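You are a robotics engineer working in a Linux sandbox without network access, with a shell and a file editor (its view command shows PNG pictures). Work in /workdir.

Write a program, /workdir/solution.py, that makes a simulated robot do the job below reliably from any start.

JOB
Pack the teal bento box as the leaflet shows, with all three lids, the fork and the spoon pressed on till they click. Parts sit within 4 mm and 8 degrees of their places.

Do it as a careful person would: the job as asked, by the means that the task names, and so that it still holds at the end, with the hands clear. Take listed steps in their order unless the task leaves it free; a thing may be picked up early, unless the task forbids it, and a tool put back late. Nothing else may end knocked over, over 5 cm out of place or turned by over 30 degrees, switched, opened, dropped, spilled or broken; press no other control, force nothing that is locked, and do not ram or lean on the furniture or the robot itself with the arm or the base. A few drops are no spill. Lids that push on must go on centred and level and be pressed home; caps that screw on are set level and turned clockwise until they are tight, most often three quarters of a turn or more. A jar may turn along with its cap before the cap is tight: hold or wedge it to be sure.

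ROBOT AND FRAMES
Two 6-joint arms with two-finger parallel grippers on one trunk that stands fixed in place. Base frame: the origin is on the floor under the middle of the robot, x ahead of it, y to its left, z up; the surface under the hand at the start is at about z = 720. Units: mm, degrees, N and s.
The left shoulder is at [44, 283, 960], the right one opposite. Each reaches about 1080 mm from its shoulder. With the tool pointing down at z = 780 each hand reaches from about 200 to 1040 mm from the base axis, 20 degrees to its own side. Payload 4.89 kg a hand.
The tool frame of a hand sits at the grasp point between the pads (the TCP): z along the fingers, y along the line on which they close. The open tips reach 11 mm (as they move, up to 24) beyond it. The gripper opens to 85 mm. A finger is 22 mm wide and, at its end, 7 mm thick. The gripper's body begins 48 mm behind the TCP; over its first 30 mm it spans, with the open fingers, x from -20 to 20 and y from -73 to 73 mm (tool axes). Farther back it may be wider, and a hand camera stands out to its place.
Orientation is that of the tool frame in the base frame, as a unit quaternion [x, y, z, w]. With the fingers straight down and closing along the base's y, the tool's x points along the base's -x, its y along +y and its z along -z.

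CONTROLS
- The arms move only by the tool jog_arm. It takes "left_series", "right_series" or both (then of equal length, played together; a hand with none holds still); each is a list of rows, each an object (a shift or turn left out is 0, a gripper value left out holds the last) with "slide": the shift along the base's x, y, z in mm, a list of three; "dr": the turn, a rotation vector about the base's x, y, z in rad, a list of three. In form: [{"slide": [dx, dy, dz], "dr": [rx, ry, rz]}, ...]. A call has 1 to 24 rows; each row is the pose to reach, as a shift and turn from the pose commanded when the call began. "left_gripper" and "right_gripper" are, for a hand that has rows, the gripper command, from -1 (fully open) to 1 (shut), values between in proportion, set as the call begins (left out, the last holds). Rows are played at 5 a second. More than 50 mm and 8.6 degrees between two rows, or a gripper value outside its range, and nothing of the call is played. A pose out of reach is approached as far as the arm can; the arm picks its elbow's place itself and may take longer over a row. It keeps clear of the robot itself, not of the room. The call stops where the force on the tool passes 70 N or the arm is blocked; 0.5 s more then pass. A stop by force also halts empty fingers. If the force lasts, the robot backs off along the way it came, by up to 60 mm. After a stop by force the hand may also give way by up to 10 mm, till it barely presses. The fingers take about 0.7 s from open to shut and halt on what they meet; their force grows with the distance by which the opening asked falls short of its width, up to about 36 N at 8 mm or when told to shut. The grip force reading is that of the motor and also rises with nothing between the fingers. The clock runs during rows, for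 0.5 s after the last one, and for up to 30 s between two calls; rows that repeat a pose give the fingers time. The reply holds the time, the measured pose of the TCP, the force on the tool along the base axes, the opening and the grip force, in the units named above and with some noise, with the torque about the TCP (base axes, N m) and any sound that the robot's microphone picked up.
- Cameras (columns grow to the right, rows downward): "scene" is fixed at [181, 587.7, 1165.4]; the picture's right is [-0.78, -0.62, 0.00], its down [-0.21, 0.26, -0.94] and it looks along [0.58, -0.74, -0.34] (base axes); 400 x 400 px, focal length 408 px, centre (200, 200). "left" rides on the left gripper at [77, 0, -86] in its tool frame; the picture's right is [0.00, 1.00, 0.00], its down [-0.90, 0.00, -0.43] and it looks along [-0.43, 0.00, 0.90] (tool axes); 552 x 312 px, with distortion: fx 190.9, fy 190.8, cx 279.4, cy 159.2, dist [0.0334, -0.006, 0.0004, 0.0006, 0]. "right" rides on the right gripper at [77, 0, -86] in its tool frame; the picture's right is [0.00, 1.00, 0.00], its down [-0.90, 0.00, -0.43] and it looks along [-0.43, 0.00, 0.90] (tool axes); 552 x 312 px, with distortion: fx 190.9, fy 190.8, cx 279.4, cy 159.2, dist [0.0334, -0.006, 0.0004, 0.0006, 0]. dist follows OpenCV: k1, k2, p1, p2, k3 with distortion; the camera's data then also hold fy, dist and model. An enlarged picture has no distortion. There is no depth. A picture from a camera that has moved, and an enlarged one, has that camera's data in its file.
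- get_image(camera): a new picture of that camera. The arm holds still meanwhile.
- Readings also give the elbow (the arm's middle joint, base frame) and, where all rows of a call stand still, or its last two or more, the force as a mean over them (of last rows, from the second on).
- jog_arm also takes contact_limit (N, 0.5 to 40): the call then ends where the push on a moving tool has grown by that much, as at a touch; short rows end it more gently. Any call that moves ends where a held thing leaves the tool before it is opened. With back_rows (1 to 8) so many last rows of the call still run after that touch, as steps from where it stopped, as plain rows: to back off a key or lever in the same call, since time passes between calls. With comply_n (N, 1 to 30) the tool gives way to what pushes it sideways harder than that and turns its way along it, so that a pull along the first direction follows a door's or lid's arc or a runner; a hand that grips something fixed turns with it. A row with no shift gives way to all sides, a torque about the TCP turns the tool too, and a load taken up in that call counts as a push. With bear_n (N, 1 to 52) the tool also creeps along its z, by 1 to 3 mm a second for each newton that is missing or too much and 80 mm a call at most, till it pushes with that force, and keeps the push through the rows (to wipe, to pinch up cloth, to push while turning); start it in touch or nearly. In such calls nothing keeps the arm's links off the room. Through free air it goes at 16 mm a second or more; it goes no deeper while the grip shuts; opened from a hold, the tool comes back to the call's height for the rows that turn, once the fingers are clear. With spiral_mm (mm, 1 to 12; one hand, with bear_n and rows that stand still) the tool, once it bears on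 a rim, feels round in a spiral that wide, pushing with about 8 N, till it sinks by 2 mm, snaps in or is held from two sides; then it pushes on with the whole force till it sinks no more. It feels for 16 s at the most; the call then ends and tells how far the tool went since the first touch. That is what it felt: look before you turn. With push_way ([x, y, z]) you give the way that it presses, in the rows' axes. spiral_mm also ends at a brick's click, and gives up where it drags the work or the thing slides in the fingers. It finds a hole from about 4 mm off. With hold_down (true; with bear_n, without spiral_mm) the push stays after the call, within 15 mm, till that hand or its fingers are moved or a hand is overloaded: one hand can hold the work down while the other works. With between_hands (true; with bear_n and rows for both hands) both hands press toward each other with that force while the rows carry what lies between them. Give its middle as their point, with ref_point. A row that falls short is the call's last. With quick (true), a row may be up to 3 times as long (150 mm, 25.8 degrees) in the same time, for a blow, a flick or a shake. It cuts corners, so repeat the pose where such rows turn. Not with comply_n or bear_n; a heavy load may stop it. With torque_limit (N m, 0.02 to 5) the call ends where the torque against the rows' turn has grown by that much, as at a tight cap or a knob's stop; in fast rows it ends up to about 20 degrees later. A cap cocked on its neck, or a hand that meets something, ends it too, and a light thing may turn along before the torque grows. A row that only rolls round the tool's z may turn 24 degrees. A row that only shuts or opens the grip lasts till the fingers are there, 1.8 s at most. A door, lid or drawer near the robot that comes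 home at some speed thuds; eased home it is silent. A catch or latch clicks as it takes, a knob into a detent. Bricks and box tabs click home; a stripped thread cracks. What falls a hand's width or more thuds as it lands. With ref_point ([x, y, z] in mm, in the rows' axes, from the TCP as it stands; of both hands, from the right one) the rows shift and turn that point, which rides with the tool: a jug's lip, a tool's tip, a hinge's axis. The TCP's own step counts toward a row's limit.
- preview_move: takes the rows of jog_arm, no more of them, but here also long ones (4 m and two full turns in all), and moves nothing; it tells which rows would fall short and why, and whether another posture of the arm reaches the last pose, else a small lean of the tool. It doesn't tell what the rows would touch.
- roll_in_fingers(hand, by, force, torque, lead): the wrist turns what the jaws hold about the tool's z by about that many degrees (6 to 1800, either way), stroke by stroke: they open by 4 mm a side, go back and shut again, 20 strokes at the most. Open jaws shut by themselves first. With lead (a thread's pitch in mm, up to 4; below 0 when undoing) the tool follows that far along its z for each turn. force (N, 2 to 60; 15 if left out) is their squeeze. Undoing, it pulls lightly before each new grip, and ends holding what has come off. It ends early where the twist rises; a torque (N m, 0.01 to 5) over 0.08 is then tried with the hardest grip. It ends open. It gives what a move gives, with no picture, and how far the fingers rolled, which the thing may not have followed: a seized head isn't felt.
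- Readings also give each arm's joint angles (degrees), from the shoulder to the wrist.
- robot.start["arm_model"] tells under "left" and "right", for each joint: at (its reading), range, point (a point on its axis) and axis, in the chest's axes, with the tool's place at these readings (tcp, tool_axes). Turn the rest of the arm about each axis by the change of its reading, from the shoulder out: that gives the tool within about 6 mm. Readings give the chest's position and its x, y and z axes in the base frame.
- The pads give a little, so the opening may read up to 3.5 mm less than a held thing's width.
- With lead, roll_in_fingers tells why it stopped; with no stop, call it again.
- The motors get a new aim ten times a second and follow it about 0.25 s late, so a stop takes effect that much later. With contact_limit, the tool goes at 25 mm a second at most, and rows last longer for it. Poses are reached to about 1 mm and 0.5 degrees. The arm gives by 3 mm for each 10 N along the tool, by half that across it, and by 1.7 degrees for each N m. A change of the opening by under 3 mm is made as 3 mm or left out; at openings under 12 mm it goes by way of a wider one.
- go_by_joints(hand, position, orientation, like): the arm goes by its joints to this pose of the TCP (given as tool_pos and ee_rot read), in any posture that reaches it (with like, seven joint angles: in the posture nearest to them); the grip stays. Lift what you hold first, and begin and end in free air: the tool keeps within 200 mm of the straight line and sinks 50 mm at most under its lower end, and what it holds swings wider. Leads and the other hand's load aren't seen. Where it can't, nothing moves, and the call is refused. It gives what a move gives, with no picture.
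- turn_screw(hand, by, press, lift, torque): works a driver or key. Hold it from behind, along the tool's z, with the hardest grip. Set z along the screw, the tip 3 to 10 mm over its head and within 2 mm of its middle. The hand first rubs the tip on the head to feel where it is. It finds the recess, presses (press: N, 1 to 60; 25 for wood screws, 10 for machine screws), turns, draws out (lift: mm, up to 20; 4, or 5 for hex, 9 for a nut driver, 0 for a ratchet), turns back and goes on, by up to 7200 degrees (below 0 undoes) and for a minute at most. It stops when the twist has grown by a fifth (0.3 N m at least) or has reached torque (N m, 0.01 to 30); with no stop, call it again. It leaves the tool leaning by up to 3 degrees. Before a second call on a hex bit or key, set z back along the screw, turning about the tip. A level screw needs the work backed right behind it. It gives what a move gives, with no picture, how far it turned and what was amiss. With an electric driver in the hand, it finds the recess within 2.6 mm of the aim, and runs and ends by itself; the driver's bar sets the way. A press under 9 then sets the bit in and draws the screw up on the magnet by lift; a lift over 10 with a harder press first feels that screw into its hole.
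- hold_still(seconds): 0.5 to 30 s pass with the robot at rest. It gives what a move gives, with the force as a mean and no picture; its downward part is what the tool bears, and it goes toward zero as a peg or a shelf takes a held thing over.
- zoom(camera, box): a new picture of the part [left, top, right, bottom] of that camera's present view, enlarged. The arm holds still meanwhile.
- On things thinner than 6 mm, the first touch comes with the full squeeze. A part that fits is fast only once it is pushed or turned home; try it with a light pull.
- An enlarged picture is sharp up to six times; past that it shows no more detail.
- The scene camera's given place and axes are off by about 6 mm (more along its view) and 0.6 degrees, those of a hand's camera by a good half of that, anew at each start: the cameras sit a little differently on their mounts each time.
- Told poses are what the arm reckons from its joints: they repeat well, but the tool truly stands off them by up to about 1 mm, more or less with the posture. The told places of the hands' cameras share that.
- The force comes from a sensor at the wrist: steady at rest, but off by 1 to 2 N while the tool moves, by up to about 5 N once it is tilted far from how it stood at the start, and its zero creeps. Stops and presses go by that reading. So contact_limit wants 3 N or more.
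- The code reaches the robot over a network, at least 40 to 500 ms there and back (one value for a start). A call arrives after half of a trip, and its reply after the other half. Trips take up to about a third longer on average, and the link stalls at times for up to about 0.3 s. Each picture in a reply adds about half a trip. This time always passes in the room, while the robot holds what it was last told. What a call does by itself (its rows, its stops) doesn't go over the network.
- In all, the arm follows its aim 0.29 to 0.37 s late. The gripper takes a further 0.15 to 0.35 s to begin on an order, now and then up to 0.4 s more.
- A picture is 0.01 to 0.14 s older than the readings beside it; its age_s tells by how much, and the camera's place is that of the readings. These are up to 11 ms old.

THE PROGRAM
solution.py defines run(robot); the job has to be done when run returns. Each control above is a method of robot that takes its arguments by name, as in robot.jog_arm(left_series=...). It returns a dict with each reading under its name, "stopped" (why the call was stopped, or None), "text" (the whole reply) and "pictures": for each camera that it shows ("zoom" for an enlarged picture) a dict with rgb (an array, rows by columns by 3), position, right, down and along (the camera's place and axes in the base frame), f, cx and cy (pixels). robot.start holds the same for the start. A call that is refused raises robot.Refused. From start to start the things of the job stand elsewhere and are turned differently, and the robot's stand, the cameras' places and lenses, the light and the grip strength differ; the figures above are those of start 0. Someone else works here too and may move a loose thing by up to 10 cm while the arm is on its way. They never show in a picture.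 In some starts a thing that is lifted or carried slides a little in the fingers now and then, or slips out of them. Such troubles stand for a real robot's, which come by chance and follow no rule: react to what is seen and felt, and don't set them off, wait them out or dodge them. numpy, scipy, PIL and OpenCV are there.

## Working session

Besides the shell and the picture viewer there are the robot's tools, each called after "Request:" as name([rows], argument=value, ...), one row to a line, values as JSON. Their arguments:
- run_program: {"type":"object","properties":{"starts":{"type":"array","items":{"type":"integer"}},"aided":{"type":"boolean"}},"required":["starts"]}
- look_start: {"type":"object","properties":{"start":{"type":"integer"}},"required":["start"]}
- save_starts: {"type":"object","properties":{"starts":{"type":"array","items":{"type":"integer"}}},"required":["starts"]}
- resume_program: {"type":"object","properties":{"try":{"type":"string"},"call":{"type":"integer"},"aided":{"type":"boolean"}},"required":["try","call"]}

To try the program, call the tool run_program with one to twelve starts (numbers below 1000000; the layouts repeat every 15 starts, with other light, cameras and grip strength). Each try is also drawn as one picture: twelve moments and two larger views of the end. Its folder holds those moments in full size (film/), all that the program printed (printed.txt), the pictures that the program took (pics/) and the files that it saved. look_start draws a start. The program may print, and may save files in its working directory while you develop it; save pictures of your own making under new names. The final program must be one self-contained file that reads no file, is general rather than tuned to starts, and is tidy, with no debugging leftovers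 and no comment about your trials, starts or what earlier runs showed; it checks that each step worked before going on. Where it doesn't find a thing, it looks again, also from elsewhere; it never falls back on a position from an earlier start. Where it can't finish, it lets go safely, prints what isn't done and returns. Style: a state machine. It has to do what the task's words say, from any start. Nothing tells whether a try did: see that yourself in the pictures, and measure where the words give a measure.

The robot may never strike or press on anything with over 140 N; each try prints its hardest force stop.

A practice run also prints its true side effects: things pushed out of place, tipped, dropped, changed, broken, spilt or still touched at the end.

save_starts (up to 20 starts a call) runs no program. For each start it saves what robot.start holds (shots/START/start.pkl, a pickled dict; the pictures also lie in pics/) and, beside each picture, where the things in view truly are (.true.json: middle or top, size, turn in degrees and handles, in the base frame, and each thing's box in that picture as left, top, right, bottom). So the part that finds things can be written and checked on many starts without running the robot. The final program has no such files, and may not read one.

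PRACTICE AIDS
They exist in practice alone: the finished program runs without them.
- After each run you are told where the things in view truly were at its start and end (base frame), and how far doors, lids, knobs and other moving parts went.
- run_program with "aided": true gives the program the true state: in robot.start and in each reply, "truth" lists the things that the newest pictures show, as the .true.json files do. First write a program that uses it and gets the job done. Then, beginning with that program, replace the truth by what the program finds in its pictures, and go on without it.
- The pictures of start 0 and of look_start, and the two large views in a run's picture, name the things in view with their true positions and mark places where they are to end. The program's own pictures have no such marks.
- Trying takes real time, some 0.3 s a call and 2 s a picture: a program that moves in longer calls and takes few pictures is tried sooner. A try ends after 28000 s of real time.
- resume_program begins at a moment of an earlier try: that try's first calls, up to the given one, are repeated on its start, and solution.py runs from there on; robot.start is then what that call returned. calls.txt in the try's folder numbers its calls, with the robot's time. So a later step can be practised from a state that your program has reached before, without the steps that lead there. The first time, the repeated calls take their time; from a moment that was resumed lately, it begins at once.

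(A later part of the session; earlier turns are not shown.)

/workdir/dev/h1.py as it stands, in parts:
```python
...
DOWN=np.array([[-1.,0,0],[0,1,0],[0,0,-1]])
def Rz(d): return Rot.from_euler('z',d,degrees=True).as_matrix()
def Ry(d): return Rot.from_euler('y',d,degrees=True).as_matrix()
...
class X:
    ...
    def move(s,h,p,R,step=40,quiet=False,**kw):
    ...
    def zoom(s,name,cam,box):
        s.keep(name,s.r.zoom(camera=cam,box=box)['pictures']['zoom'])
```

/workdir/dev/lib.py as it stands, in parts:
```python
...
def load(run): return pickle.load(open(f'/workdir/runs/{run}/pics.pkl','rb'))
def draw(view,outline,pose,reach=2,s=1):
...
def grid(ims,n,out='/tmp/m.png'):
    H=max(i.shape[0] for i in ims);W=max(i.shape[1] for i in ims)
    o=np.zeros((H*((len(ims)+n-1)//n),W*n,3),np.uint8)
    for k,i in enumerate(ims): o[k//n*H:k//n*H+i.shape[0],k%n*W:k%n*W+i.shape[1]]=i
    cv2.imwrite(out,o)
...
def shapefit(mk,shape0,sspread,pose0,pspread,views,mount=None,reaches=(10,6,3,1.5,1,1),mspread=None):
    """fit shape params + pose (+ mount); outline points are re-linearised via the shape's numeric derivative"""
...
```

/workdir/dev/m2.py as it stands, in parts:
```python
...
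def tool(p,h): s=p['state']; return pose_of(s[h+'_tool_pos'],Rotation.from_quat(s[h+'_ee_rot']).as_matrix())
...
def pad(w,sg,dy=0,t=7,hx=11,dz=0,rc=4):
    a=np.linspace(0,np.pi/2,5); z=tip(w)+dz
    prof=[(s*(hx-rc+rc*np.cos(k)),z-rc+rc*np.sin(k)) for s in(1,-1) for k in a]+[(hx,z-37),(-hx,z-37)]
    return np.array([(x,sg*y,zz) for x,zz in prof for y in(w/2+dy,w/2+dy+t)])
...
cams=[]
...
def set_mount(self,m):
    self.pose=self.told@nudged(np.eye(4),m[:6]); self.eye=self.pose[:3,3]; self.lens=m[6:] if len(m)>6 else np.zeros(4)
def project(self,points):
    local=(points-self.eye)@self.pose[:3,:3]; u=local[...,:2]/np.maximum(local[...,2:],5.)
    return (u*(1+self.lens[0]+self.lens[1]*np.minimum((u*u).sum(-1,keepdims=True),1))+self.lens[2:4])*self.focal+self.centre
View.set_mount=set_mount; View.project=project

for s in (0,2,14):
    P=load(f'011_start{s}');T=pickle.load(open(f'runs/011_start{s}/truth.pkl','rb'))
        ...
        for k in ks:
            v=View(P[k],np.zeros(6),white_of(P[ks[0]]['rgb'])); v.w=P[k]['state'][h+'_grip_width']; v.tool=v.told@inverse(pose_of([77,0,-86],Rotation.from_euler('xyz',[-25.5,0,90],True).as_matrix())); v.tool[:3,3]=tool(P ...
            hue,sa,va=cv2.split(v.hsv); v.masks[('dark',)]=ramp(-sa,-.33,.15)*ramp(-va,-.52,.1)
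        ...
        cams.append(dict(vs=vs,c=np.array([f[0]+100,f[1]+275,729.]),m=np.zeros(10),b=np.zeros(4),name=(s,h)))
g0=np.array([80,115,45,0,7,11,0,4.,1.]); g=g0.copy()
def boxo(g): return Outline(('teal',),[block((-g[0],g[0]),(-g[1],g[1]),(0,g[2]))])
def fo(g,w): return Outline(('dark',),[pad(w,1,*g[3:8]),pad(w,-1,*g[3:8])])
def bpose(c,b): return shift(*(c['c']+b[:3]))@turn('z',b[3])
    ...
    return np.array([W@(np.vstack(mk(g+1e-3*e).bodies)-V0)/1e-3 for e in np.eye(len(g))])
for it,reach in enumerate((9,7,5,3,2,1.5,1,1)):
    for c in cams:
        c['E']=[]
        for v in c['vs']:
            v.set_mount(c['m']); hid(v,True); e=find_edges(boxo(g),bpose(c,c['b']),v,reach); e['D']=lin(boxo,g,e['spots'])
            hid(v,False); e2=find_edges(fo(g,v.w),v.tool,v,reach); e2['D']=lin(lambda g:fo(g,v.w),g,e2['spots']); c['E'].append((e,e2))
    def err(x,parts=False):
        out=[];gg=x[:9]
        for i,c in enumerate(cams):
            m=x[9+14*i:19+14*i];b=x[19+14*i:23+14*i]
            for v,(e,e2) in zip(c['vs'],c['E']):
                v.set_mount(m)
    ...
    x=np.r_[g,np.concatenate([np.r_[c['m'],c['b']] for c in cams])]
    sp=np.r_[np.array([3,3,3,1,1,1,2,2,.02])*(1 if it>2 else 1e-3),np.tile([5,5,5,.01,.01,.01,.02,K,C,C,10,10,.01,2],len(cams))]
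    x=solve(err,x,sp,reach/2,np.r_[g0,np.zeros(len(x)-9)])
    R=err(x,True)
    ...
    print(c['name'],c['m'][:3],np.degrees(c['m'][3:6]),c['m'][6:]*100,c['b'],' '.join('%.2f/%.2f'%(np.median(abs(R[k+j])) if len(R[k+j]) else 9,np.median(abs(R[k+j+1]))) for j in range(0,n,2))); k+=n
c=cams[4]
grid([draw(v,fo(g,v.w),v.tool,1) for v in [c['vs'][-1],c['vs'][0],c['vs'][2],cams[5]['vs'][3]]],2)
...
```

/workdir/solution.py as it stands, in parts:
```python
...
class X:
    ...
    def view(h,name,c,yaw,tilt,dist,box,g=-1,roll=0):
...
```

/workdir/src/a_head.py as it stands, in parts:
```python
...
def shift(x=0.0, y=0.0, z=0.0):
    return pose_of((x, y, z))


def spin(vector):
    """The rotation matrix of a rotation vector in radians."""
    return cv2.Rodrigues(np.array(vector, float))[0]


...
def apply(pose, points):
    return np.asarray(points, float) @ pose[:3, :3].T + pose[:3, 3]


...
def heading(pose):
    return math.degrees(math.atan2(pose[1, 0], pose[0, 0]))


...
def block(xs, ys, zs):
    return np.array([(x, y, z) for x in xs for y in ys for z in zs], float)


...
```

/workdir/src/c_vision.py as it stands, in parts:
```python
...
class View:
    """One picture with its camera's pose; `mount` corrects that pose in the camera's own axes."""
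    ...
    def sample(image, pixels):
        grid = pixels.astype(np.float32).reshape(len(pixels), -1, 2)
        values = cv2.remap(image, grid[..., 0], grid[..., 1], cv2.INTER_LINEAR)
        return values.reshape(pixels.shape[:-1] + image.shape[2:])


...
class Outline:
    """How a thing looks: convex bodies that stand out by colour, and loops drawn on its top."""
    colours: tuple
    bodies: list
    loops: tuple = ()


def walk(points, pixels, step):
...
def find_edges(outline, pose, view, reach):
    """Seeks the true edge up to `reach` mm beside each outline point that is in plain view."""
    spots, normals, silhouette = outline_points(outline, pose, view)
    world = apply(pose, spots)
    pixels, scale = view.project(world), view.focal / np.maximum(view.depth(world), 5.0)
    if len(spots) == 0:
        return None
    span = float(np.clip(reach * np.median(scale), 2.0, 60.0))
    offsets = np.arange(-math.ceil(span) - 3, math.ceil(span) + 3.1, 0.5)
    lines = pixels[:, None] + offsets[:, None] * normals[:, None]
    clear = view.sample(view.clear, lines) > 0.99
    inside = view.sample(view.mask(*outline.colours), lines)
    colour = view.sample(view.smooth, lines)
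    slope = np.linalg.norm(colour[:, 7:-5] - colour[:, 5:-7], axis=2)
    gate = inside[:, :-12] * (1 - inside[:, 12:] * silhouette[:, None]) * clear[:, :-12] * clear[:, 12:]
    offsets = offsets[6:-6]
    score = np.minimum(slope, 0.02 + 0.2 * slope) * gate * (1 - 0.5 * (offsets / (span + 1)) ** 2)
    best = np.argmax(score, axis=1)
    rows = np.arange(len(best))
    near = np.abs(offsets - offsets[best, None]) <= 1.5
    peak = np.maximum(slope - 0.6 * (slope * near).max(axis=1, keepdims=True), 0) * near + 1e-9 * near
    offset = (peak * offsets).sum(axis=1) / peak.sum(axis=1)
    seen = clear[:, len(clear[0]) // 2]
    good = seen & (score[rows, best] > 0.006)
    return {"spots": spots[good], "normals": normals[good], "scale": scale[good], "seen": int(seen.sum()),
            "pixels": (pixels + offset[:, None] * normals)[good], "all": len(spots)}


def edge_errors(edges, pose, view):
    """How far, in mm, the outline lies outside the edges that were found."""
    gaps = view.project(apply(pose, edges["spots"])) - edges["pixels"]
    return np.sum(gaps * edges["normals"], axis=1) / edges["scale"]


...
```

```bash
cd /workdir; python3 - <<'EOF'
s=open('dev/m2.py').read()
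s=s.replace("(u*(1+self.lens[0]+self.lens[1]*np.minimum((u*u).sum(-1,keepdims=True),1))+self.lens[2:4])","(u*(1+self.lens[0]+self.lens[1]*np.array([0,1.]))+self.lens[2:4])")
s=s.replace("v.tool[:3,3]=tool(P[k],h)[:3,3];","v.tool[:3,3]+=float(sys.argv[3])*(tool(P[k],h)[:3,3]-v.tool[:3,3]);")
open('dev/m2.py','w').write(s)
EOF
export OMP_NUM_THREADS=1; (python3 dev/m2.py .02 1e-6 0; python3 dev/m2.py .02 1e-6 -1 )> /tmp/o1 & (python3 dev/m2.py .02 1e-6 1;python3 dev/m2.py .02 .02 0) > /tmp/o2; wait; cat /tmp/o1 /tmp/o2 | cut -c1-190; python3 -c "
import sys; sys.path.insert(0,'dev')
from lib import *
for r,ks in(('011_start0',['rb0','lb0','rf']),('011_start14',['rb0','lb0']),('008_start0',['b0','s0','g0'])):
  P=load(r)
  for k in ks: print(k,[P[k][a] for a in('f','cx','cy')],P[k]['rgb'].shape)
"
```

```text
g [ 79.1  114.12  47.9    0.16   6.61  11.     1.39   4.65   1.  ]
(0, 'right') [-0.89 -1.04 -2.12] [-0.03 -0.4  -0.08] [-1.    0.18  0.   -0.  ] [ 0.4   2.51 -0.   -0.08] 0.11/0.05 0.14/0.09 0.06/0.07 0.11/0.04 0.31/0.03 0.11/0.02 0.18/0.04 0.11/0.05
(0, 'left') [ 5.61 -1.08  1.38] [0.29 0.03 0.1 ] [ 0.08 -0.99  0.    0.  ] [0.51 1.7  0.   0.07] 0.68/0.06 0.11/0.06 0.21/0.29 0.77/0.03 0.17/0.05 1.05/0.04
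(2, 'right') [-1.95 -2.88  2.06] [-0.1   0.07 -0.1 ] [-1.18  0.21  0.   -0.  ] [0.49 1.75 0.   0.02] 0.07/0.03 0.14/0.03 0.12/0.05 0.32/0.06 0.49/0.05 0.12/0.07 0.21/0.04 0.05/0.05
(2, 'left') [-1.7  -3.8   3.83] [0.08 0.06 0.13] [-0.67 -0.09  0.   -0.  ] [ 0.92  2.1   0.   -0.04] 0.12/0.07 0.29/0.05 0.12/0.18 0.23/0.26 0.27/0.06 0.23/0.09 0.57/0.05 0.79/0.06
(14, 'right') [1.39 2.63 4.62] [-0.08  0.    0.38] [-1.39  0.14 -0.   -0.  ] [-0.83 -0.14  0.   -0.03] 0.09/0.07 0.15/0.06 0.10/0.10 0.29/0.13 0.48/0.09 0.12/0.05 0.19/0.09 0.12/0.11
(14, 'left') [1.55 0.48 9.74] [ 0.29 -0.42  0.12] [-1.44  0.14  0.   -0.  ] [0.3  0.11 0.   0.02] 0.08/0.11 0.13/0.09 0.12/0.06 0.19/0.22 0.42/0.08 0.05/0.05 0.34/0.09 0.25/0.07
g [ 79.03 113.96  47.88   0.17   6.6   11.01   2.04   4.65   1.  ]
(0, 'right') [-0.83 -1.32 -1.17] [-0.06 -0.41 -0.05] [-1.29  0.29  0.   -0.  ] [ 0.75  3.48 -0.   -0.14] 0.17/0.05 0.21/0.10 0.15/0.06 0.21/0.08 0.37/0.04 0.12/0.03 0.53/0.05 0.16/0.05
(0, 'left') [ 5.85 -1.13  1.99] [ 0.44 -0.06  0.13] [-0.   -1.28  0.    0.  ] [-0.42  2.29  0.    0.02] 0.66/0.06 0.10/0.06 0.16/0.35 0.48/0.03 0.39/0.07 1.27/0.05
(2, 'right') [-1.87 -3.3   2.96] [-0.14  0.02 -0.14] [-1.47  0.25  0.   -0.  ] [0.98 2.32 0.   0.05] 0.08/0.04 0.28/0.03 0.12/0.04 0.36/0.10 0.45/0.05 0.14/0.09 0.26/0.04 0.08/0.06
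(2, 'left') [-1.72 -4.07  4.11] [0.11 0.05 0.07] [-0.42 -0.17 -0.    0.  ] [0.95 2.69 0.   0.02] 0.13/0.06 0.48/0.04 0.11/0.18 0.31/0.28 0.24/0.05 0.57/0.09 0.80/0.05 0.92/0.04
(14, 'right') [1.37 2.26 5.55] [-0.13  0.    0.36] [-1.62  0.15 -0.   -0.  ] [-1.61 -1.6   0.   -0.01] 0.12/0.07 0.22/0.05 0.08/0.10 0.32/0.14 0.40/0.07 0.10/0.05 0.22/0.08 0.11/0.10
(14, 'left') [ 1.5   0.23 10.16] [ 0.3  -0.39  0.12] [-1.32  0.14  0.   -0.  ] [ 0.54 -1.22  0.    0.02] 0.15/0.10 0.16/0.11 0.15/0.05 0.24/0.19 0.30/0.09 0.14/0.04 0.45/0.10 0.32/0.06
g [ 79.19 114.28  47.91   0.17   6.64  10.98   0.79   4.6    1.  ]
(0, 'right') [-0.99 -0.78 -2.93] [-0.01 -0.39 -0.18] [-0.81  0.13  0.   -0.  ] [0.06 1.59 0.   0.03] 0.10/0.05 0.10/0.07 0.08/0.07 0.20/0.08 0.42/0.02 0.12/0.03 0.18/0.04 0.07/0.03
(0, 'left') [ 5.63 -0.92  0.73] [0.22 0.   0.04] [ 0.16 -0.73 -0.   -0.  ] [0.93 0.86 0.   0.09] 0.51/0.06 0.11/0.06 0.24/0.28 0.33/0.02 0.20/0.04 0.57/0.03
(2, 'right') [-2.08 -2.53  1.22] [-0.08  0.12 -0.07] [-0.92  0.16 -0.   -0.  ] [0.05 1.14 0.   0.01] 0.13/0.07 0.08/0.04 0.09/0.08 0.32/0.03 0.41/0.04 0.12/0.04 0.19/0.04 0.14/0.03
(2, 'left') [-1.78 -3.62  3.43] [0.05 0.11 0.15] [-0.86 -0.03 -0.   -0.  ] [ 1.06  1.5   0.   -0.06] 0.18/0.07 0.16/0.07 0.16/0.14 0.21/0.25 0.44/0.09 0.11/0.09 0.22/0.08 0.60/0.07
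(14, 'right') [1.36 2.89 3.79] [-0.06  0.01  0.36] [-1.18  0.12 -0.   -0.  ] [-0.03  1.2   0.   -0.04] 0.09/0.07 0.10/0.05 0.07/0.11 0.18/0.13 0.45/0.09 0.18/0.05 0.18/0.09 0.20/0.11
(14, 'left') [1.61 0.7  9.43] [ 0.27 -0.44  0.13] [-1.63  0.17  0.   -0.  ] [0.07 1.37 0.   0.01] 0.08/0.11 0.09/0.09 0.12/0.07 0.36/0.22 0.43/0.07 0.08/0.05 0.22/0.08 0.20/0.07
g [ 79.31 114.42  48.28   0.14   6.6   11.03   1.17   4.71   1.  ]
(0, 'right') [-0.83 -1.02 -1.9 ] [ 0.32 -0.31 -0.07] [-1.43  0.16  0.2  -0.68] [ 0.4   2.51 -0.   -0.09] 0.12/0.05 0.13/0.08 0.08/0.06 0.13/0.08 0.38/0.03 0.11/0.02 0.18/0.03 0.12/0.05
(0, 'left') [ 5.61 -0.95  1.87] [0.36 0.13 0.08] [-0.51 -0.99  0.2  -0.12] [0.42 1.71 0.   0.1 ] 0.78/0.06 0.13/0.06 0.21/0.27 0.74/0.03 0.18/0.04 1.15/0.03
(2, 'right') [-1.9  -2.9   2.19] [ 0.3   0.16 -0.09] [-1.57  0.17  0.21 -0.79] [0.5  1.74 0.   0.02] 0.05/0.05 0.11/0.02 0.09/0.05 0.31/0.04 0.42/0.06 0.11/0.08 0.20/0.05 0.05/0.05
(2, 'left') [-1.72 -3.66  4.3 ] [0.22 0.08 0.12] [-1.25 -0.03  0.03 -0.22] [ 0.91  2.12  0.   -0.02] 0.12/0.07 0.26/0.05 0.12/0.12 0.23/0.23 0.25/0.06 0.20/0.10 0.58/0.06 0.69/0.06
(14, 'right') [1.47 2.63 4.77] [ 0.45 -0.11  0.43] [-1.79  0.14 -0.17 -1.01] [-0.83 -0.16  0.   -0.1 ] 0.09/0.07 0.13/0.06 0.09/0.09 0.25/0.11 0.39/0.09 0.10/0.05 0.16/0.08 0.14/0.09
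(14, 'left') [1.49 0.52 9.93] [ 0.67 -0.4   0.1 ] [-1.88  0.14 -0.01 -0.72] [0.32 0.13 0.   0.04] 0.09/0.11 0.12/0.09 0.10/0.07 0.18/0.19 0.35/0.07 0.06/0.05 0.29/0.08 0.22/0.05
rb0 [381.9, 275.1, 147.8] (315, 552, 3)
lb0 [381.9, 275.1, 147.8] (315, 552, 3)
rf [1004.8, 560.5, -82.6] (315, 552, 3)
rb0 [381.9, 275.1, 147.8] (315, 552, 3)
lb0 [381.9, 275.1, 147.8] (315, 552, 3)
b0 [443.6, 274.9, 215.1] (315, 552, 3)
s0 [1307.7, 272.1, 336.2] (315, 552, 3)
g0 [484.0, 274.7, -0.0] (315, 552, 3)
```

```bash
cd /workdir; cat dev/h1.py > solution.py; cat >> solution.py <<'EOF'
def run(robot):
    x=X(robot)
    B=[120,30,440,212]
    for h,sg in(('right',-1),('left',1)):
        c=np.array([560,sg*200,1200.])
        for i,(yaw,tilt) in enumerate([(0,-45),(22,-45),(-22,-45),(0,-30),(0,-60),(15,-33),(-15,-57)]):
            R=Rz(yaw)@Ry(tilt)@DOWN
            x.move(h,c-R@np.array([77,0,-86.]),R,quiet=True); x.last=robot.jog_arm(**{h+'_series':[{}]*2}); x.zoom(h[0]+'r%d'%i,h,B)
        x.move(h,[450,sg*400,1000],DOWN,quiet=True)
EOF
```

```text
(no output)
```

Request:
run_program(starts=[0,14])

```text
start 0: the program ran to its end; ended at 66 s after 44 calls; force stops 0; side effects: none; picture: runs/012_start0/film.png
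truly, at the start (base frame, mm): green box divider middle [817.0, 215.0, 747.0], turned -90.0 degrees; green box divider middle [817.0, 180.0, 747.0], turned -90.0 degrees; tofu spread pot middle [937.0, 151.0, 739.0], turned 167.0 degrees; pepper spread pot middle [895.0, 61.0, 743.0], turned -179.0 degrees; green broccoli cup middle [699.0, 211.0, 747.0], turned -168.0 degrees; yellow carrot cup middle [817.0, -12.0, 747.0], turned -21.0 degrees; pinwheel wrap middle [652.0, 137.0, 742.0], turned 86.0 degrees; red food pick middle [606.0, -187.0, 735.0], turned 97.0 degrees; pinwheel wrap middle [631.0, 55.0, 742.0], turned 63.0 degrees; red food pick middle [699.0, 17.0, 735.0], turned 34.0 degrees; blue ice pack middle [664.0, -265.0, 738.0], turned -104.0 degrees; purple pot lid middle [795.0, 101.0, 734.0], turned -39.0 degrees; purple pot lid middle [622.0, -41.0, 734.0], turned -10.0 degrees; green bento lid middle [825.0, -448.0, 746.0], turned 83.0 degrees; orange lunch fork middle [697.0, -456.0, 741.0], turned -90.0 degrees; pink lunch spoon middle [637.0, -456.0, 741.0], turned -90.0 degrees
truly, at the end (base frame, mm): green box divider middle [817.0, 215.0, 747.0], turned -90.0 degrees; green box divider middle [817.0, 180.0, 747.0], turned -90.0 degrees; tofu spread pot middle [937.0, 151.0, 739.0], turned 167.0 degrees; pepper spread pot middle [895.0, 61.0, 743.0], turned -179.0 degrees; green broccoli cup middle [699.0, 211.0, 747.0], turned -168.0 degrees; yellow carrot cup middle [817.0, -12.0, 747.0], turned -21.0 degrees; pinwheel wrap middle [652.0, 137.0, 742.0], turned 86.0 degrees; red food pick middle [606.0, -187.0, 735.0], turned 97.0 degrees; pinwheel wrap middle [631.0, 55.0, 742.0], turned 63.0 degrees; red food pick middle [699.0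, 17.0, 735.0], turned 34.0 degrees; blue ice pack middle [664.0, -265.0, 738.0], turned -104.0 degrees; purple pot lid middle [795.0, 101.0, 734.0], turned -39.0 degrees; purple pot lid middle [622.0, -41.0, 734.0], turned -10.0 degrees; green bento lid middle [825.0, -448.0, 746.0], turned 83.0 degrees; orange lunch fork middle [697.0, -456.0, 741.0], turned -90.0 degrees; pink lunch spoon middle [637.0, -456.0, 741.0], turned -90.0 degrees

start 14: the program ran to its end; ended at 63 s after 44 calls; force stops 0; side effects: none; picture: runs/012_start14/film.png
truly, at the start (base frame, mm): green box divider middle [817.0, 415.0, 747.0], turned -90.0 degrees; green box divider middle [817.0, 380.0, 747.0], turned -90.0 degrees; tofu spread pot middle [939.0, 293.0, 739.0], turned -23.0 degrees; pepper spread pot middle [877.0, 215.0, 743.0], turned -90.0 degrees; green broccoli cup middle [797.0, 310.0, 747.0], turned -90.0 degrees; yellow carrot cup middle [797.0, 215.0, 747.0], turned -90.0 degrees; pinwheel wrap middle [717.0, 310.0, 742.0], turned -90.0 degrees; pinwheel wrap middle [704.0, 224.0, 742.0], turned -30.0 degrees; red food pick middle [565.0, 86.0, 726.0], turned -169.0 degrees; blue ice pack middle [604.0, -73.0, 738.0], turned -44.0 degrees; purple pot lid middle [650.0, 343.0, 734.0], turned -103.0 degrees; purple pot lid middle [615.0, 207.0, 734.0], turned 37.0 degrees; green bento lid middle [829.0, -260.0, 746.0], turned -90.0 degrees; orange lunch fork middle [697.0, -256.0, 741.0], turned -90.0 degrees; pink lunch spoon middle [637.0, -256.0, 741.0], turned -90.0 degrees; white prep board middle [757.0, 20.0, 736.0], turned -90.0 degrees
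truly, at the end (base frame, mm): green box divider middle [817.0, 415.0, 747.0], turned -90.0 degrees; green box divider middle [817.0, 380.0, 747.0], turned -90.0 degrees; tofu spread pot middle [939.0, 293.0, 739.0], turned -23.0 degrees; pepper spread pot middle [877.0, 215.0, 743.0], turned -90.0 degrees; green broccoli cup middle [797.0, 310.0, 747.0], turned -90.0 degrees; yellow carrot cup middle [797.0, 215.0, 747.0], turned -90.0 degrees; pinwheel wrap middle [717.0, 310.0, 742.0], turned -90.0 degrees; pinwheel wrap middle [704.0, 224.0, 742.0], turned -30.0 degrees; red food pick middle [565.0, 86.0, 726.0], turned -169.0 degrees; blue ice pack middle [604.0, -73.0, 738.0], turned -44.0 degrees; purple pot lid middle [650.0, 343.0, 734.0], turned -103.0 degrees; purple pot lid middle [615.0, 207.0, 734.0], turned 37.0 degrees; green bento lid middle [829.0, -260.0, 746.0], turned -90.0 degrees; orange lunch fork middle [697.0, -256.0, 741.0], turned -90.0 degrees; pink lunch spoon middle [637.0, -256.0, 741.0], turned -90.0 degrees; black sign middle [618.0, -565.0, 762.0], turned -90.0 degrees
```

```bash
cd /workdir; cat > dev/m4.py <<'EOF'
import sys; sys.path.insert(0,'/workdir/dev')
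from lib import *
from scipy.optimize import least_squares
sift=cv2.SIFT_create(enable_precise_upscale=True)
for s in (0,14):
  P=load(f'012_start{s}')
  for h in 'rl':
    V=[View(P[h+'r%d'%i],np.zeros(6)) for i in range(7)]
    F=[sift.detectAndCompute(cv2.cvtColor(P[h+'r%d'%i]['rgb'],cv2.COLOR_RGB2GRAY),None) for i in range(7)]
    M=[]
    def ray(v,u,x):
        q=(u-v.centre)/v.focal-x[4:6]; q=q/(1+x[3]+x[6]*(q*q).sum(1,keepdims=True)+x[7]*np.array([0,1])); r=np.c_[q,np.ones(len(q))]@(v.told[:3,:3]@spin(x[:3])).T; return r/np.linalg.norm(r,axis=1,keepdims=True)
    for i in range(7):
        for j in range(i):
            m=[a for a,b in cv2.BFMatcher().knnMatch(F[i][1],F[j][1],k=2) if a.distance<.7*b.distance]
            if not m: continue
            a=np.array([F[i][0][k.queryIdx].pt for k in m]);b=np.array([F[j][0][k.trainIdx].pt for k in m])
            ok=np.linalg.norm(ray(V[i],a,np.zeros(8))-ray(V[j],b,np.zeros(8)),axis=1)<.03
            M.append((i,j,a[ok],b[ok]))
    def err(x):
        out=[]
        for i,j,a,b in M:
            ra,rb=ray(V[i],a,x),ray(V[j],b,x); ea=apply(V[i].told,x[8:11]);eb=apply(V[j].told,x[8:11])
            d=np.minimum((740-ea[2])/np.minimum(ra[:,2],-.01),(1200-ea[0])/ra[:,0]); Pw=ea+ra*d[:,None]-eb
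            out.append((Pw/np.linalg.norm(Pw,axis=1,keepdims=True)-rb).ravel()*V[0].focal)
        return np.concatenate(out+[x[8:]/3,x[4:8]*W])
    for W in (1e5,1):
        r=least_squares(err,np.zeros(11),loss='cauchy',f_scale=.3 if W==1 else .3,x_scale=[.01]*8+[1]*3) if W==1 else least_squares(lambda y:err(np.r_[y[:4],np.zeros(4),y[4:]]),np.zeros(7),loss='cauchy',f_scale=.3,x_scale=[.01]*4+[1]*3)
        print(s,h,np.degrees(r.x[:3]),r.x[3:-3]*100,r.x[-3:],np.median(abs(r.fun)).round(3),len(r.fun)//3)
EOF
python3 dev/m4.py
```

```text
0 r [ 0.2  -0.38 -0.19] [-0.34] [-1.56 -0.13 -1.86] 0.121 2093
0 r [ 0.14 -0.38 -0.2 ] [-0.54  0.02 -0.03 -0.05  0.14] [-1.27  0.2  -1.13] 0.121 2093
0 l [0.31 0.01 0.07] [0.42] [ 5.76 -2.55 -0.92] 0.155 816
0 l [0.12 0.   0.08] [ 0.39 -0.    0.27  0.02  0.25] [ 5.73 -0.44 -2.61] 0.151 816
14 r [0.21 0.01 0.33] [0.55] [1.51 2.08 0.52] 0.139 1923
14 r [0.06 0.07 0.31] [0.93 0.18 0.37 0.27 0.15] [ 2.3   5.21 -3.57] 0.136 1923
14 l [ 0.48 -0.36  0.14] [0.74] [ 1.11 -0.62  4.29] 0.115 3177
14 l [ 0.42 -0.42  0.14] [1.02 0.02 0.04 0.3  0.16] [2.05 0.44 1.26] 0.112 3177
```

```bash
cd /workdir; python3 - <<'EOF'
s=open('dev/m2.py').read()
s=s.replace("for s in (0,2,14):","for s in (0,14):")
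s=s.replace("g0=np.array([80,115,45,0,7,11,0,4.,1.])","""FIX=[[.2,-.38,-.19,-.34],[.31,.01,.07,.42],[.21,.01,.33,.55],[.48,-.36,.14,.74]]
PR=np.concatenate([np.r_[0,0,0,np.radians(f[:3]),f[3]/100,0,0,0,0,0,0,0] for f in FIX])
g0=np.array([80,115,45,0,7,11,0,4.,0.])""")
s=s.replace("(0,g[2])","(g[8],g[2])").replace("2,2,.02]","2,2,3]").replace("[5,5,5,.01,.01,.01,.02,K","[5,5,5,1e-4,1e-4,1e-4,1e-4,K").replace("np.r_[g0,np.zeros(len(x)-9)]","np.r_[g0,PR]")
s=s.replace("(9,7,5,3,2,1.5,1,1)","(9,7,5,4,3,3,2,2,2,2)")
s=s[:s.index("c=cams[4]")]+"""
k=0
for c in cams:
  for v,(e,e2) in zip(c['vs'],c['E']):
    r=R[k];k+=2; sp=e['spots']; o=[]
    for nm,m in (('+x',sp[:,0]>78),('-x',sp[:,0]<-78),('+y',sp[:,1]>112),('-y',sp[:,1]<-112)):
        for lv,mz in(('T',sp[:,2]>40),('B',sp[:,2]<5)):
            if (m&mz).sum()>8: o.append('%s%s %.2f'%(nm,lv,np.median(r[m&mz])))
    if c['name'][1]=='right':print(c['name'],v.k,v.eye-c['c'],o)
"""
open('dev/m5.py','w').write(s)
EOF
export OMP_NUM_THREADS=1; python3 dev/m5.py 1e-6 1e-6 0 >/tmp/o1 & python3 dev/m5.py 1e-6 1e-6 1 > /tmp/o2; wait; head -5 /tmp/o1; cat /tmp/o2
```

```text
g [ 78.17 112.79  47.64  -0.38   6.27  11.07   0.78   5.39   0.89]
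(0, 'right') [-1.03  0.32 -0.67] [ 0.2  -0.38 -0.19] [-0.34  0.   -0.   -0.  ] [0.35 2.45 0.   0.02] 0.27/0.30 0.26/0.28 0.09/0.10 0.16/0.06 0.39/0.34 0.27/0.06 0.51/0.35 0.41/0.33
(0, 'left') [ 5.53 -0.31  2.41] [0.31 0.01 0.07] [ 0.42 -0.   -0.    0.  ] [0.81 1.93 0.   0.08] 0.75/0.15 0.46/0.14 0.07/0.39 0.40/0.21 0.42/0.19 1.55/0.22
(14, 'right') [1.31 4.21 2.9 ] [0.2  0.01 0.33] [ 0.55 -0.    0.   -0.  ] [-0.87 -0.17 -0.    0.01] 0.16/0.07 0.14/0.18 0.10/0.19 0.22/0.31 0.86/0.31 0.09/0.15 0.21/0.22 0.07/0.22
(14, 'left') [1.35 1.61 7.58] [ 0.48 -0.36  0.14] [ 0.73 -0.    0.   -0.  ] [ 0.3   0.15 -0.    0.  ] 0.10/0.16 0.14/0.27 0.11/0.24 0.25/0.06 0.84/0.26 0.14/0.18 0.24/0.26 0.08/0.24
g [ 78.29 112.96  47.44  -0.4    6.27  11.07   0.36   5.38   0.88]
(0, 'right') [-1.05  0.42 -0.86] [ 0.2  -0.38 -0.19] [-0.34  0.   -0.   -0.  ] [0.03 1.53 0.   0.03] 0.16/0.31 0.23/0.31 0.19/0.12 0.16/0.07 0.45/0.36 0.28/0.07 0.50/0.37 0.27/0.30
(0, 'left') [ 5.55 -0.05  1.96] [0.31 0.01 0.07] [ 0.42 -0.   -0.    0.  ] [1.08 1.33 0.   0.06] 0.60/0.11 0.55/0.10 0.16/0.31 0.31/0.16 0.38/0.14 1.41/0.17
(14, 'right') [1.32 4.3  2.75] [0.2  0.01 0.33] [ 0.55 -0.   -0.   -0.  ] [-0.07  1.15 -0.    0.01] 0.17/0.05 0.15/0.09 0.09/0.17 0.13/0.23 0.81/0.21 0.13/0.15 0.16/0.14 0.10/0.10
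(14, 'left') [1.31 1.85 7.03] [ 0.48 -0.36  0.14] [ 0.73 -0.    0.   -0.  ] [ 0.06  1.46 -0.    0.02] 0.12/0.24 0.19/0.34 0.18/0.27 0.39/0.03 0.96/0.33 0.21/0.17 0.22/0.33 0.10/0.34
(0, 'right') rb0 [-48.82  -1.02 302.24] ['+xT -0.33', '-xT 0.17', '+yT 0.04', '-yT 0.02']
(0, 'right') rb1 [-14.91 -86.4  355.23] ['+xT -0.28', '-xT -0.05', '+yT -0.24', '-yT -0.20']
(0, 'right') rb2 [ 69.55 -39.09 326.37] ['+xT 0.01', '-xT -0.34', '+yT -0.22', '-yT -0.18']
(0, 'right') rb3 [-172.7  -100.75  233.12] ['+xT 1.02', '-xB 0.12', '+yT -0.04', '-yT -0.11']
(0, 'right') rb4 [-181.4  -161.23  380.35] ['+xT 0.38', '-xB -0.56', '+yT 0.16', '-yB 1.03']
(0, 'right') rb5 [ -2.5    1.5  367.01] ['+xT -0.23', '-xT -0.24', '+yT -0.51', '-yT -0.30']
(0, 'right') rb6 [-230.85   -0.22  228.39] ['+xT 0.90', '-xB -0.16', '+yT -0.32', '-yT 0.77']
(0, 'right') rf [-230.85   -0.22  228.39] ['+xT -0.24', '-yT -0.18']
(14, 'right') rb0 [-71.29   1.28 293.32] ['+xT -0.27', '-xT 0.16', '+yT -0.17', '-yT 0.02']
(14, 'right') rb1 [-19.92 -97.77 347.7 ] ['+xT 0.12', '-xT -0.09', '+yT 0.40', '-yT -0.09']
(14, 'right') rb2 [ 65.12 -38.46 323.65] ['+xT 0.00', '-xT 0.01', '+yT 0.09', '-yT -0.02']
(14, 'right') rb3 [-168.66  -96.86  233.87] ['+xT -1.01', '-xB 0.08', '+yT 1.07', '-yT 0.01']
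(14, 'right') rb4 [-175.74 -158.39  380.4 ] ['+xT 0.83', '-xB -0.47', '+yT 0.97', '-yB 0.87']
(14, 'right') rb5 [  2.57   0.22 363.17] ['+xT 0.01', '-xT -0.15', '+yT -0.27', '-yT -0.05']
(14, 'right') rb6 [-226.85    0.8   229.15] ['+xT 0.44', '-xB -0.02', '+yT -0.21', '-yT 0.02']
(14, 'right') rf [-226.85    0.8   229.15] ['+xT -0.11', '-yT 0.03']
```

```bash
cd /workdir; cat > dev/m6.py <<'EOF'
import sys; sys.path.insert(0,'/workdir/dev')
from lib import *
from scipy.optimize import least_squares
sift=cv2.SIFT_create(enable_precise_upscale=True,contrastThreshold=.02)
pics=[]
for r,sel in(('008_start0',lambda k:k[0] in 'blsfpcr'),('009_start0',lambda k:k[0]=='r'),('011_start0',lambda k:k[0]=='r'),('012_start0',lambda k:k[0]=='r')):
    pics+=[(r+k,p) for k,p in load(r).items() if sel(k)]
V=[View(p,np.zeros(6)) for k,p in pics]
D=np.array([np.array(p['state']['right_tool_pos'])+v.told[:3,:3]@Rotation.from_euler('xyz',[-25.5,0,90],True).as_matrix().T@[77,0,-86]-v.eye for v,(k,p) in zip(V,pics)])
F=[sift.detectAndCompute(cv2.cvtColor(p['rgb'],cv2.COLOR_RGB2GRAY),None) for k,p in pics]
def ray(v,u,x):
    q=(u-v.centre)/v.focal; q=q/(1+x[6]); r=np.c_[q,np.ones(len(q))]@(v.told[:3,:3]@spin(x[3:6])).T; return r/np.linalg.norm(r,axis=1,keepdims=True)
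def e1(i,j,a,b,x):
    ra,rb=ray(V[i],a,x),ray(V[j],b,x); ea=apply(V[i].told,x[:3])+x[7]*D[i];eb=apply(V[j].told,x[:3])+x[7]*D[j]
    n=np.cross(ra,rb); s=np.linalg.norm(n,axis=1); t=np.sum(np.cross(eb-ea,rb)*n,1)/s**2; Pw=ea+t[:,None]*ra
    return n@(eb-ea)/s,Pw
M=[];x0=np.r_[-1,-1,-2,np.radians([.2,-.38,-.19]),-.003,0]
for i in range(len(V)):
  for j in range(i):
    if F[i][1] is None or F[j][1] is None or len(F[j][1])<2 or np.linalg.norm(V[i].eye-V[j].eye)<40: continue
    m=[a for a,b in cv2.BFMatcher().knnMatch(F[i][1],F[j][1],k=2) if a.distance<.7*b.distance]
    if not m: continue
    a=np.array([F[i][0][k.queryIdx].pt for k in m]);b=np.array([F[j][0][k.trainIdx].pt for k in m])
    e,Pw=e1(i,j,a,b,x0); ok=(abs(e)<2)&(Pw[:,2]>710)&(Pw[:,2]<900)&(Pw[:,0]>550)&(Pw[:,0]<1100)&(np.linalg.norm(Pw-V[i].eye,axis=1)>160)
    if ok.sum()>2: M.append((i,j,a[ok][:25],b[ok][:25]))
err=lambda x:np.concatenate([e1(*m,x)[0] for m in M])
r=least_squares(err,x0,loss='cauchy',f_scale=.2,x_scale=[1]*3+[.003]*4+[1])
print(r.x[:3],np.degrees(r.x[3:6]),r.x[6]*100,r.x[7],np.median(abs(r.fun)),len(r.fun),len(M))
C=np.sqrt(np.diag(np.linalg.inv(r.jac.T@r.jac)))*.3;print(C[:3],np.degrees(C[3:6]),C[6]*100,C[7])
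x=r.x
for v,d in zip(V,D): v.told[:3,3]+=x[7]*d; v.focal*=1+x[6]; v.set_mount(x[:6])
mk=lambda a,b,h,z0,a0,b0:Outline(('teal',),[np.vstack([block((-a,a),(-b,b),(h,)),block((-a0,a0),(-b0,b0),(z0,))])])
vs=[v for v,(k,p) in zip(V,pics) if k[10:] in('b0','b1','b2','b3','b4','rb0','rb1','rb2','rb3','rb4','rb5','rb6','rs0','rs1','rs2')]
for v in vs: v.clear=(cv2.dilate(((v.hsv[...,1]<.3)&(v.hsv[...,2]<.4)).astype('u1'),np.ones((5,5)))==0).astype('f4')
pose,sh,m,q=shapefit(mk,[79,114,47,0,79,114],[9]*6,shift(797,-180,729),[3,3,.001,1e-4,1e-4,.01],vs,reaches=(5,4,3,2,2,2))
print(pose[:3,3],heading(pose),sh,q)
for v in vs:
    e=find_edges(mk(*sh),pose,v,2); r=edge_errors(e,pose,v); sp=e['spots']; o=[]
    for nm,m in (('+x',sp[:,0]>77),('-x',sp[:,0]<-77),('+y',sp[:,1]>112),('-y',sp[:,1]<-112)):
        for lv,mz in(('T',sp[:,2]>40),('B',sp[:,2]<5)):
            if (m&mz).sum()>8: o.append('%s%s %.2f'%(nm,lv,np.median(r[m&mz])))
    print(v.eye-pose[:3,3],*o)
pickle.dump(x,open('/tmp/x0.pkl','wb'))
EOF
python3 dev/m6.py
```

```text
[-1.09 -0.11 -4.22] [ 0.13 -0.36 -0.18] 0.09175087290711448 0.6412647070037694 0.2618554661348822 1506 157
[0.12 0.07 0.3 ] [0.01 0.02 0.01] 0.061631079825195015 0.09529333388004414
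[ 797.21 -178.99  729.  ] 0.04647165347430972 [ 79.1  114.15  46.88   0.11  78.88 109.49] (np.float64(0.13787617486456488), 3442, 3539)
[-26.05   2.83 282.28] +xT -0.06 +yT -0.03 -yT 0.05
[-132.17    1.31  244.42] +xT 1.31 +yT -0.16 -yT -0.28
[ 10.23 -88.18 310.51] +xT -0.02 -xT -0.04 -yT 0.19
[  8.42  94.9  310.82] +xT 0.03 -xT -0.03 +yT 0.04
[147.98 -20.15 290.8 ] -xT 1.03 +yT -0.16 -yT -0.02
[-82.16   2.28 314.74] +xT -0.39 -xB -0.04 +yT 0.00 -yT -0.09
[ -6.66 -96.63 343.89] +xT -0.09 -xT -0.03 +yT 0.80 -yT 0.22
[-25.91  97.72 343.47] +xT -0.11 -xT 0.09 +yT 0.10 -yT -0.41
[-156.41  -93.36  234.23] +xT 0.93 -xB 0.10 +yT -0.10 -yT -0.05
[-213.98   22.41  325.83] -xB 0.16 +yT 0.30
[-211.5  -247.78  325.91]
[ -22.94 -246.49  327.36] +xT -0.50 -xT 1.02
[-49.97  -2.72 305.44] +xT -0.30 -xT 0.06 +yT 0.07 -yT 0.01
[-15.23 -89.49 358.37] +xT 0.05 -xT -0.02 +yT 0.10 -yT -0.08
[ 70.65 -41.34 329.36] +xT 0.20 -xT -0.31 +yT 1.33 -yT -0.10
[-175.21 -103.81  235.16] +xT 0.91 -xB 0.02 +yT 0.26 -yT -0.03
[-183.32 -164.15  382.9 ] +xT 0.39 -xB -0.13 +yT 0.45
[ -2.89   0.26 370.31] +xT -0.00 -xT -0.07 +yT -0.20 -yT 0.01
[-233.9    -2.04  230.16] +xT 0.72 -xB -0.14 +yT -0.15 -yT 2.06
```

```bash
cd /workdir; python3 - <<'EOF'
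import sys; sys.path.insert(0,'/workdir/dev')
from lib import *
x=pickle.load(open('/tmp/x0.pkl','rb'))
P=load('008_start0'); Q=load('011_start0'); ims=[]
for p,c in((P['b1'],(876,-100,776)),(P['b4'],(718,-100,776)),(Q['rb6'],(876,-290,776)),(Q['rb4'],(718,-294,729))):
    v=View(p,x[:6]); o=Outline(('teal',),[block((-79.1,79.1),(-114.1,114.1),(0,46.9))]); im=draw(v,o,shift(797.2,-179,729),2,s=6)
    u=(v.project(np.array(c,float))*6).astype(int); ims.append(im[max(0,u[1]-130):u[1]+130,max(0,u[0]-200):u[0]+200])
grid(ims,2)
EOF
```

```text
(no output)
```

View /tmp/m.png

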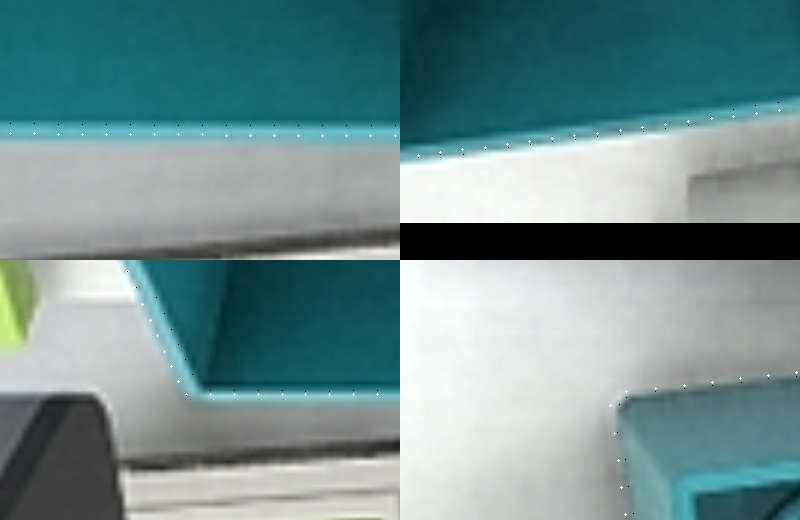

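```bash
cd /workdir; python3 - <<'EOF'
s=open('src/c_vision.py').read()
s=s.replace("""    loops: tuple = ()
""","""    loops: tuple = ()
    shade: float = 0.1
""").replace('''and loops drawn on its top."""''','''and loops drawn on its top.

    `shade` is how much a change of brightness counts as an edge, beside a change of colour.
    """''')
s=s.replace("""    colour = view.sample(view.smooth, lines)
""","""    colour = view.sample(view.smooth, lines)
    colour -= (1 - outline.shade) * colour.mean(axis=2, keepdims=True)
""")
open('src/c_vision.py','w').write(s)
s=open('dev/m2.py').read()
s=s.replace("pad(w,-1,*g[3:8])])","pad(w,-1,*g[3:8])],shade=1)").replace("(9,7,5,3,2,1.5,1,1)","(9,7,5,3,2,2,1.5,1.5,1)")
open('dev/m2.py','w').write(s)
EOF
export OMP_NUM_THREADS=1; python3 dev/m2.py 1e-6 1e-6 0 >/tmp/o1 & python3 dev/m2.py 1e-6 1e-6 1 > /tmp/o2; wait; cat /tmp/o1 /tmp/o2| cut -c1-190
```

```text
g [ 79.26 114.45  48.37   0.17   6.63  11.     0.01   4.66   1.  ]
(0, 'right') [-0.82 -0.18 -3.73] [ 0.11 -0.41 -0.06] [-0.82  0.    0.   -0.  ] [ 0.41  2.57 -0.   -0.1 ] 0.18/0.05 0.07/0.08 0.05/0.07 0.08/0.05 0.13/0.04 0.05/0.03 0.14/0.05 0.37/0.03
(0, 'left') [ 4.9   0.1  -0.06] [ 0.5   0.3  -0.03] [ 0.17 -0.   -0.    0.  ] [1.32 2.14 0.   0.2 ] 0.45/0.04 0.08/0.03 0.08/0.30 1.39/0.05 0.11/0.04 0.15/0.06
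(2, 'right') [-2.03 -2.07  0.48] [ 0.03  0.08 -0.17] [-0.99  0.    0.   -0.  ] [ 0.52  1.79 -0.    0.1 ] 0.09/0.04 0.17/0.03 0.13/0.05 0.07/0.10 0.11/0.06 0.06/0.06 0.20/0.06 0.19/0.04
(2, 'left') [-1.82 -2.9   2.47] [0.25 0.08 0.04] [-0.65 -0.   -0.    0.  ] [0.96 2.15 0.   0.05] 0.14/0.06 0.25/0.04 0.08/0.19 0.22/0.34 0.24/0.05 0.26/0.10 0.67/0.05 0.33/0.05
(14, 'right') [1.26 3.5  3.08] [0.07 0.03 0.29] [-1.23  0.   -0.   -0.  ] [-0.85 -0.05 -0.    0.05] 0.09/0.05 0.09/0.04 0.13/0.11 0.12/0.11 0.20/0.11 0.08/0.05 0.20/0.08 0.16/0.07
(14, 'left') [1.44 1.34 8.01] [ 0.45 -0.39  0.03] [-1.13  0.   -0.   -0.  ] [0.28 0.08 0.   0.1 ] 0.06/0.12 0.12/0.10 0.10/0.08 0.15/0.25 0.21/0.07 0.12/0.04 0.34/0.08 0.09/0.02
g [ 79.38 114.66  48.41   0.2    6.69  10.99  -0.67   4.57   1.  ]
(0, 'right') [-0.96  0.06 -4.5 ] [ 0.12 -0.39 -0.18] [-0.74  0.    0.   -0.  ] [ 0.09  1.65 -0.    0.02] 0.11/0.04 0.05/0.07 0.05/0.09 0.08/0.12 0.11/0.02 0.06/0.04 0.07/0.05 0.25/0.02
(0, 'left') [ 5.33  0.28 -0.66] [0.46 0.12 0.  ] [ 0.1 -0.  -0.   0. ] [1.22 1.11 0.   0.12] 0.19/0.05 0.06/0.04 0.08/0.30 0.73/0.04 0.23/0.03 0.06/0.05
(2, 'right') [-2.16 -1.72 -0.5 ] [ 0.05  0.13 -0.18] [-0.77  0.   -0.   -0.  ] [0.1  1.2  0.   0.12] 0.11/0.06 0.06/0.04 0.10/0.08 0.10/0.06 0.08/0.08 0.08/0.04 0.15/0.06 0.10/0.04
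(2, 'left') [-1.91 -2.74  1.88] [0.21 0.13 0.02] [-0.8 -0.  -0.   0. ] [1.11 1.55 0.   0.06] 0.23/0.07 0.12/0.06 0.13/0.19 0.17/0.34 0.44/0.07 0.13/0.10 0.26/0.06 0.13/0.04
(14, 'right') [1.27 3.79 2.09] [0.1  0.03 0.29] [-1.  0.  0. -0.] [-0.04  1.29  0.    0.04] 0.08/0.05 0.13/0.05 0.09/0.12 0.08/0.15 0.15/0.11 0.13/0.05 0.19/0.09 0.12/0.07
(14, 'left') [1.55 1.56 7.59] [ 0.44 -0.43  0.07] [-1.33  0.   -0.   -0.  ] [0.03 1.38 0.   0.05] 0.08/0.11 0.15/0.09 0.14/0.08 0.16/0.27 0.22/0.06 0.10/0.05 0.26/0.08 0.14/0.04
```

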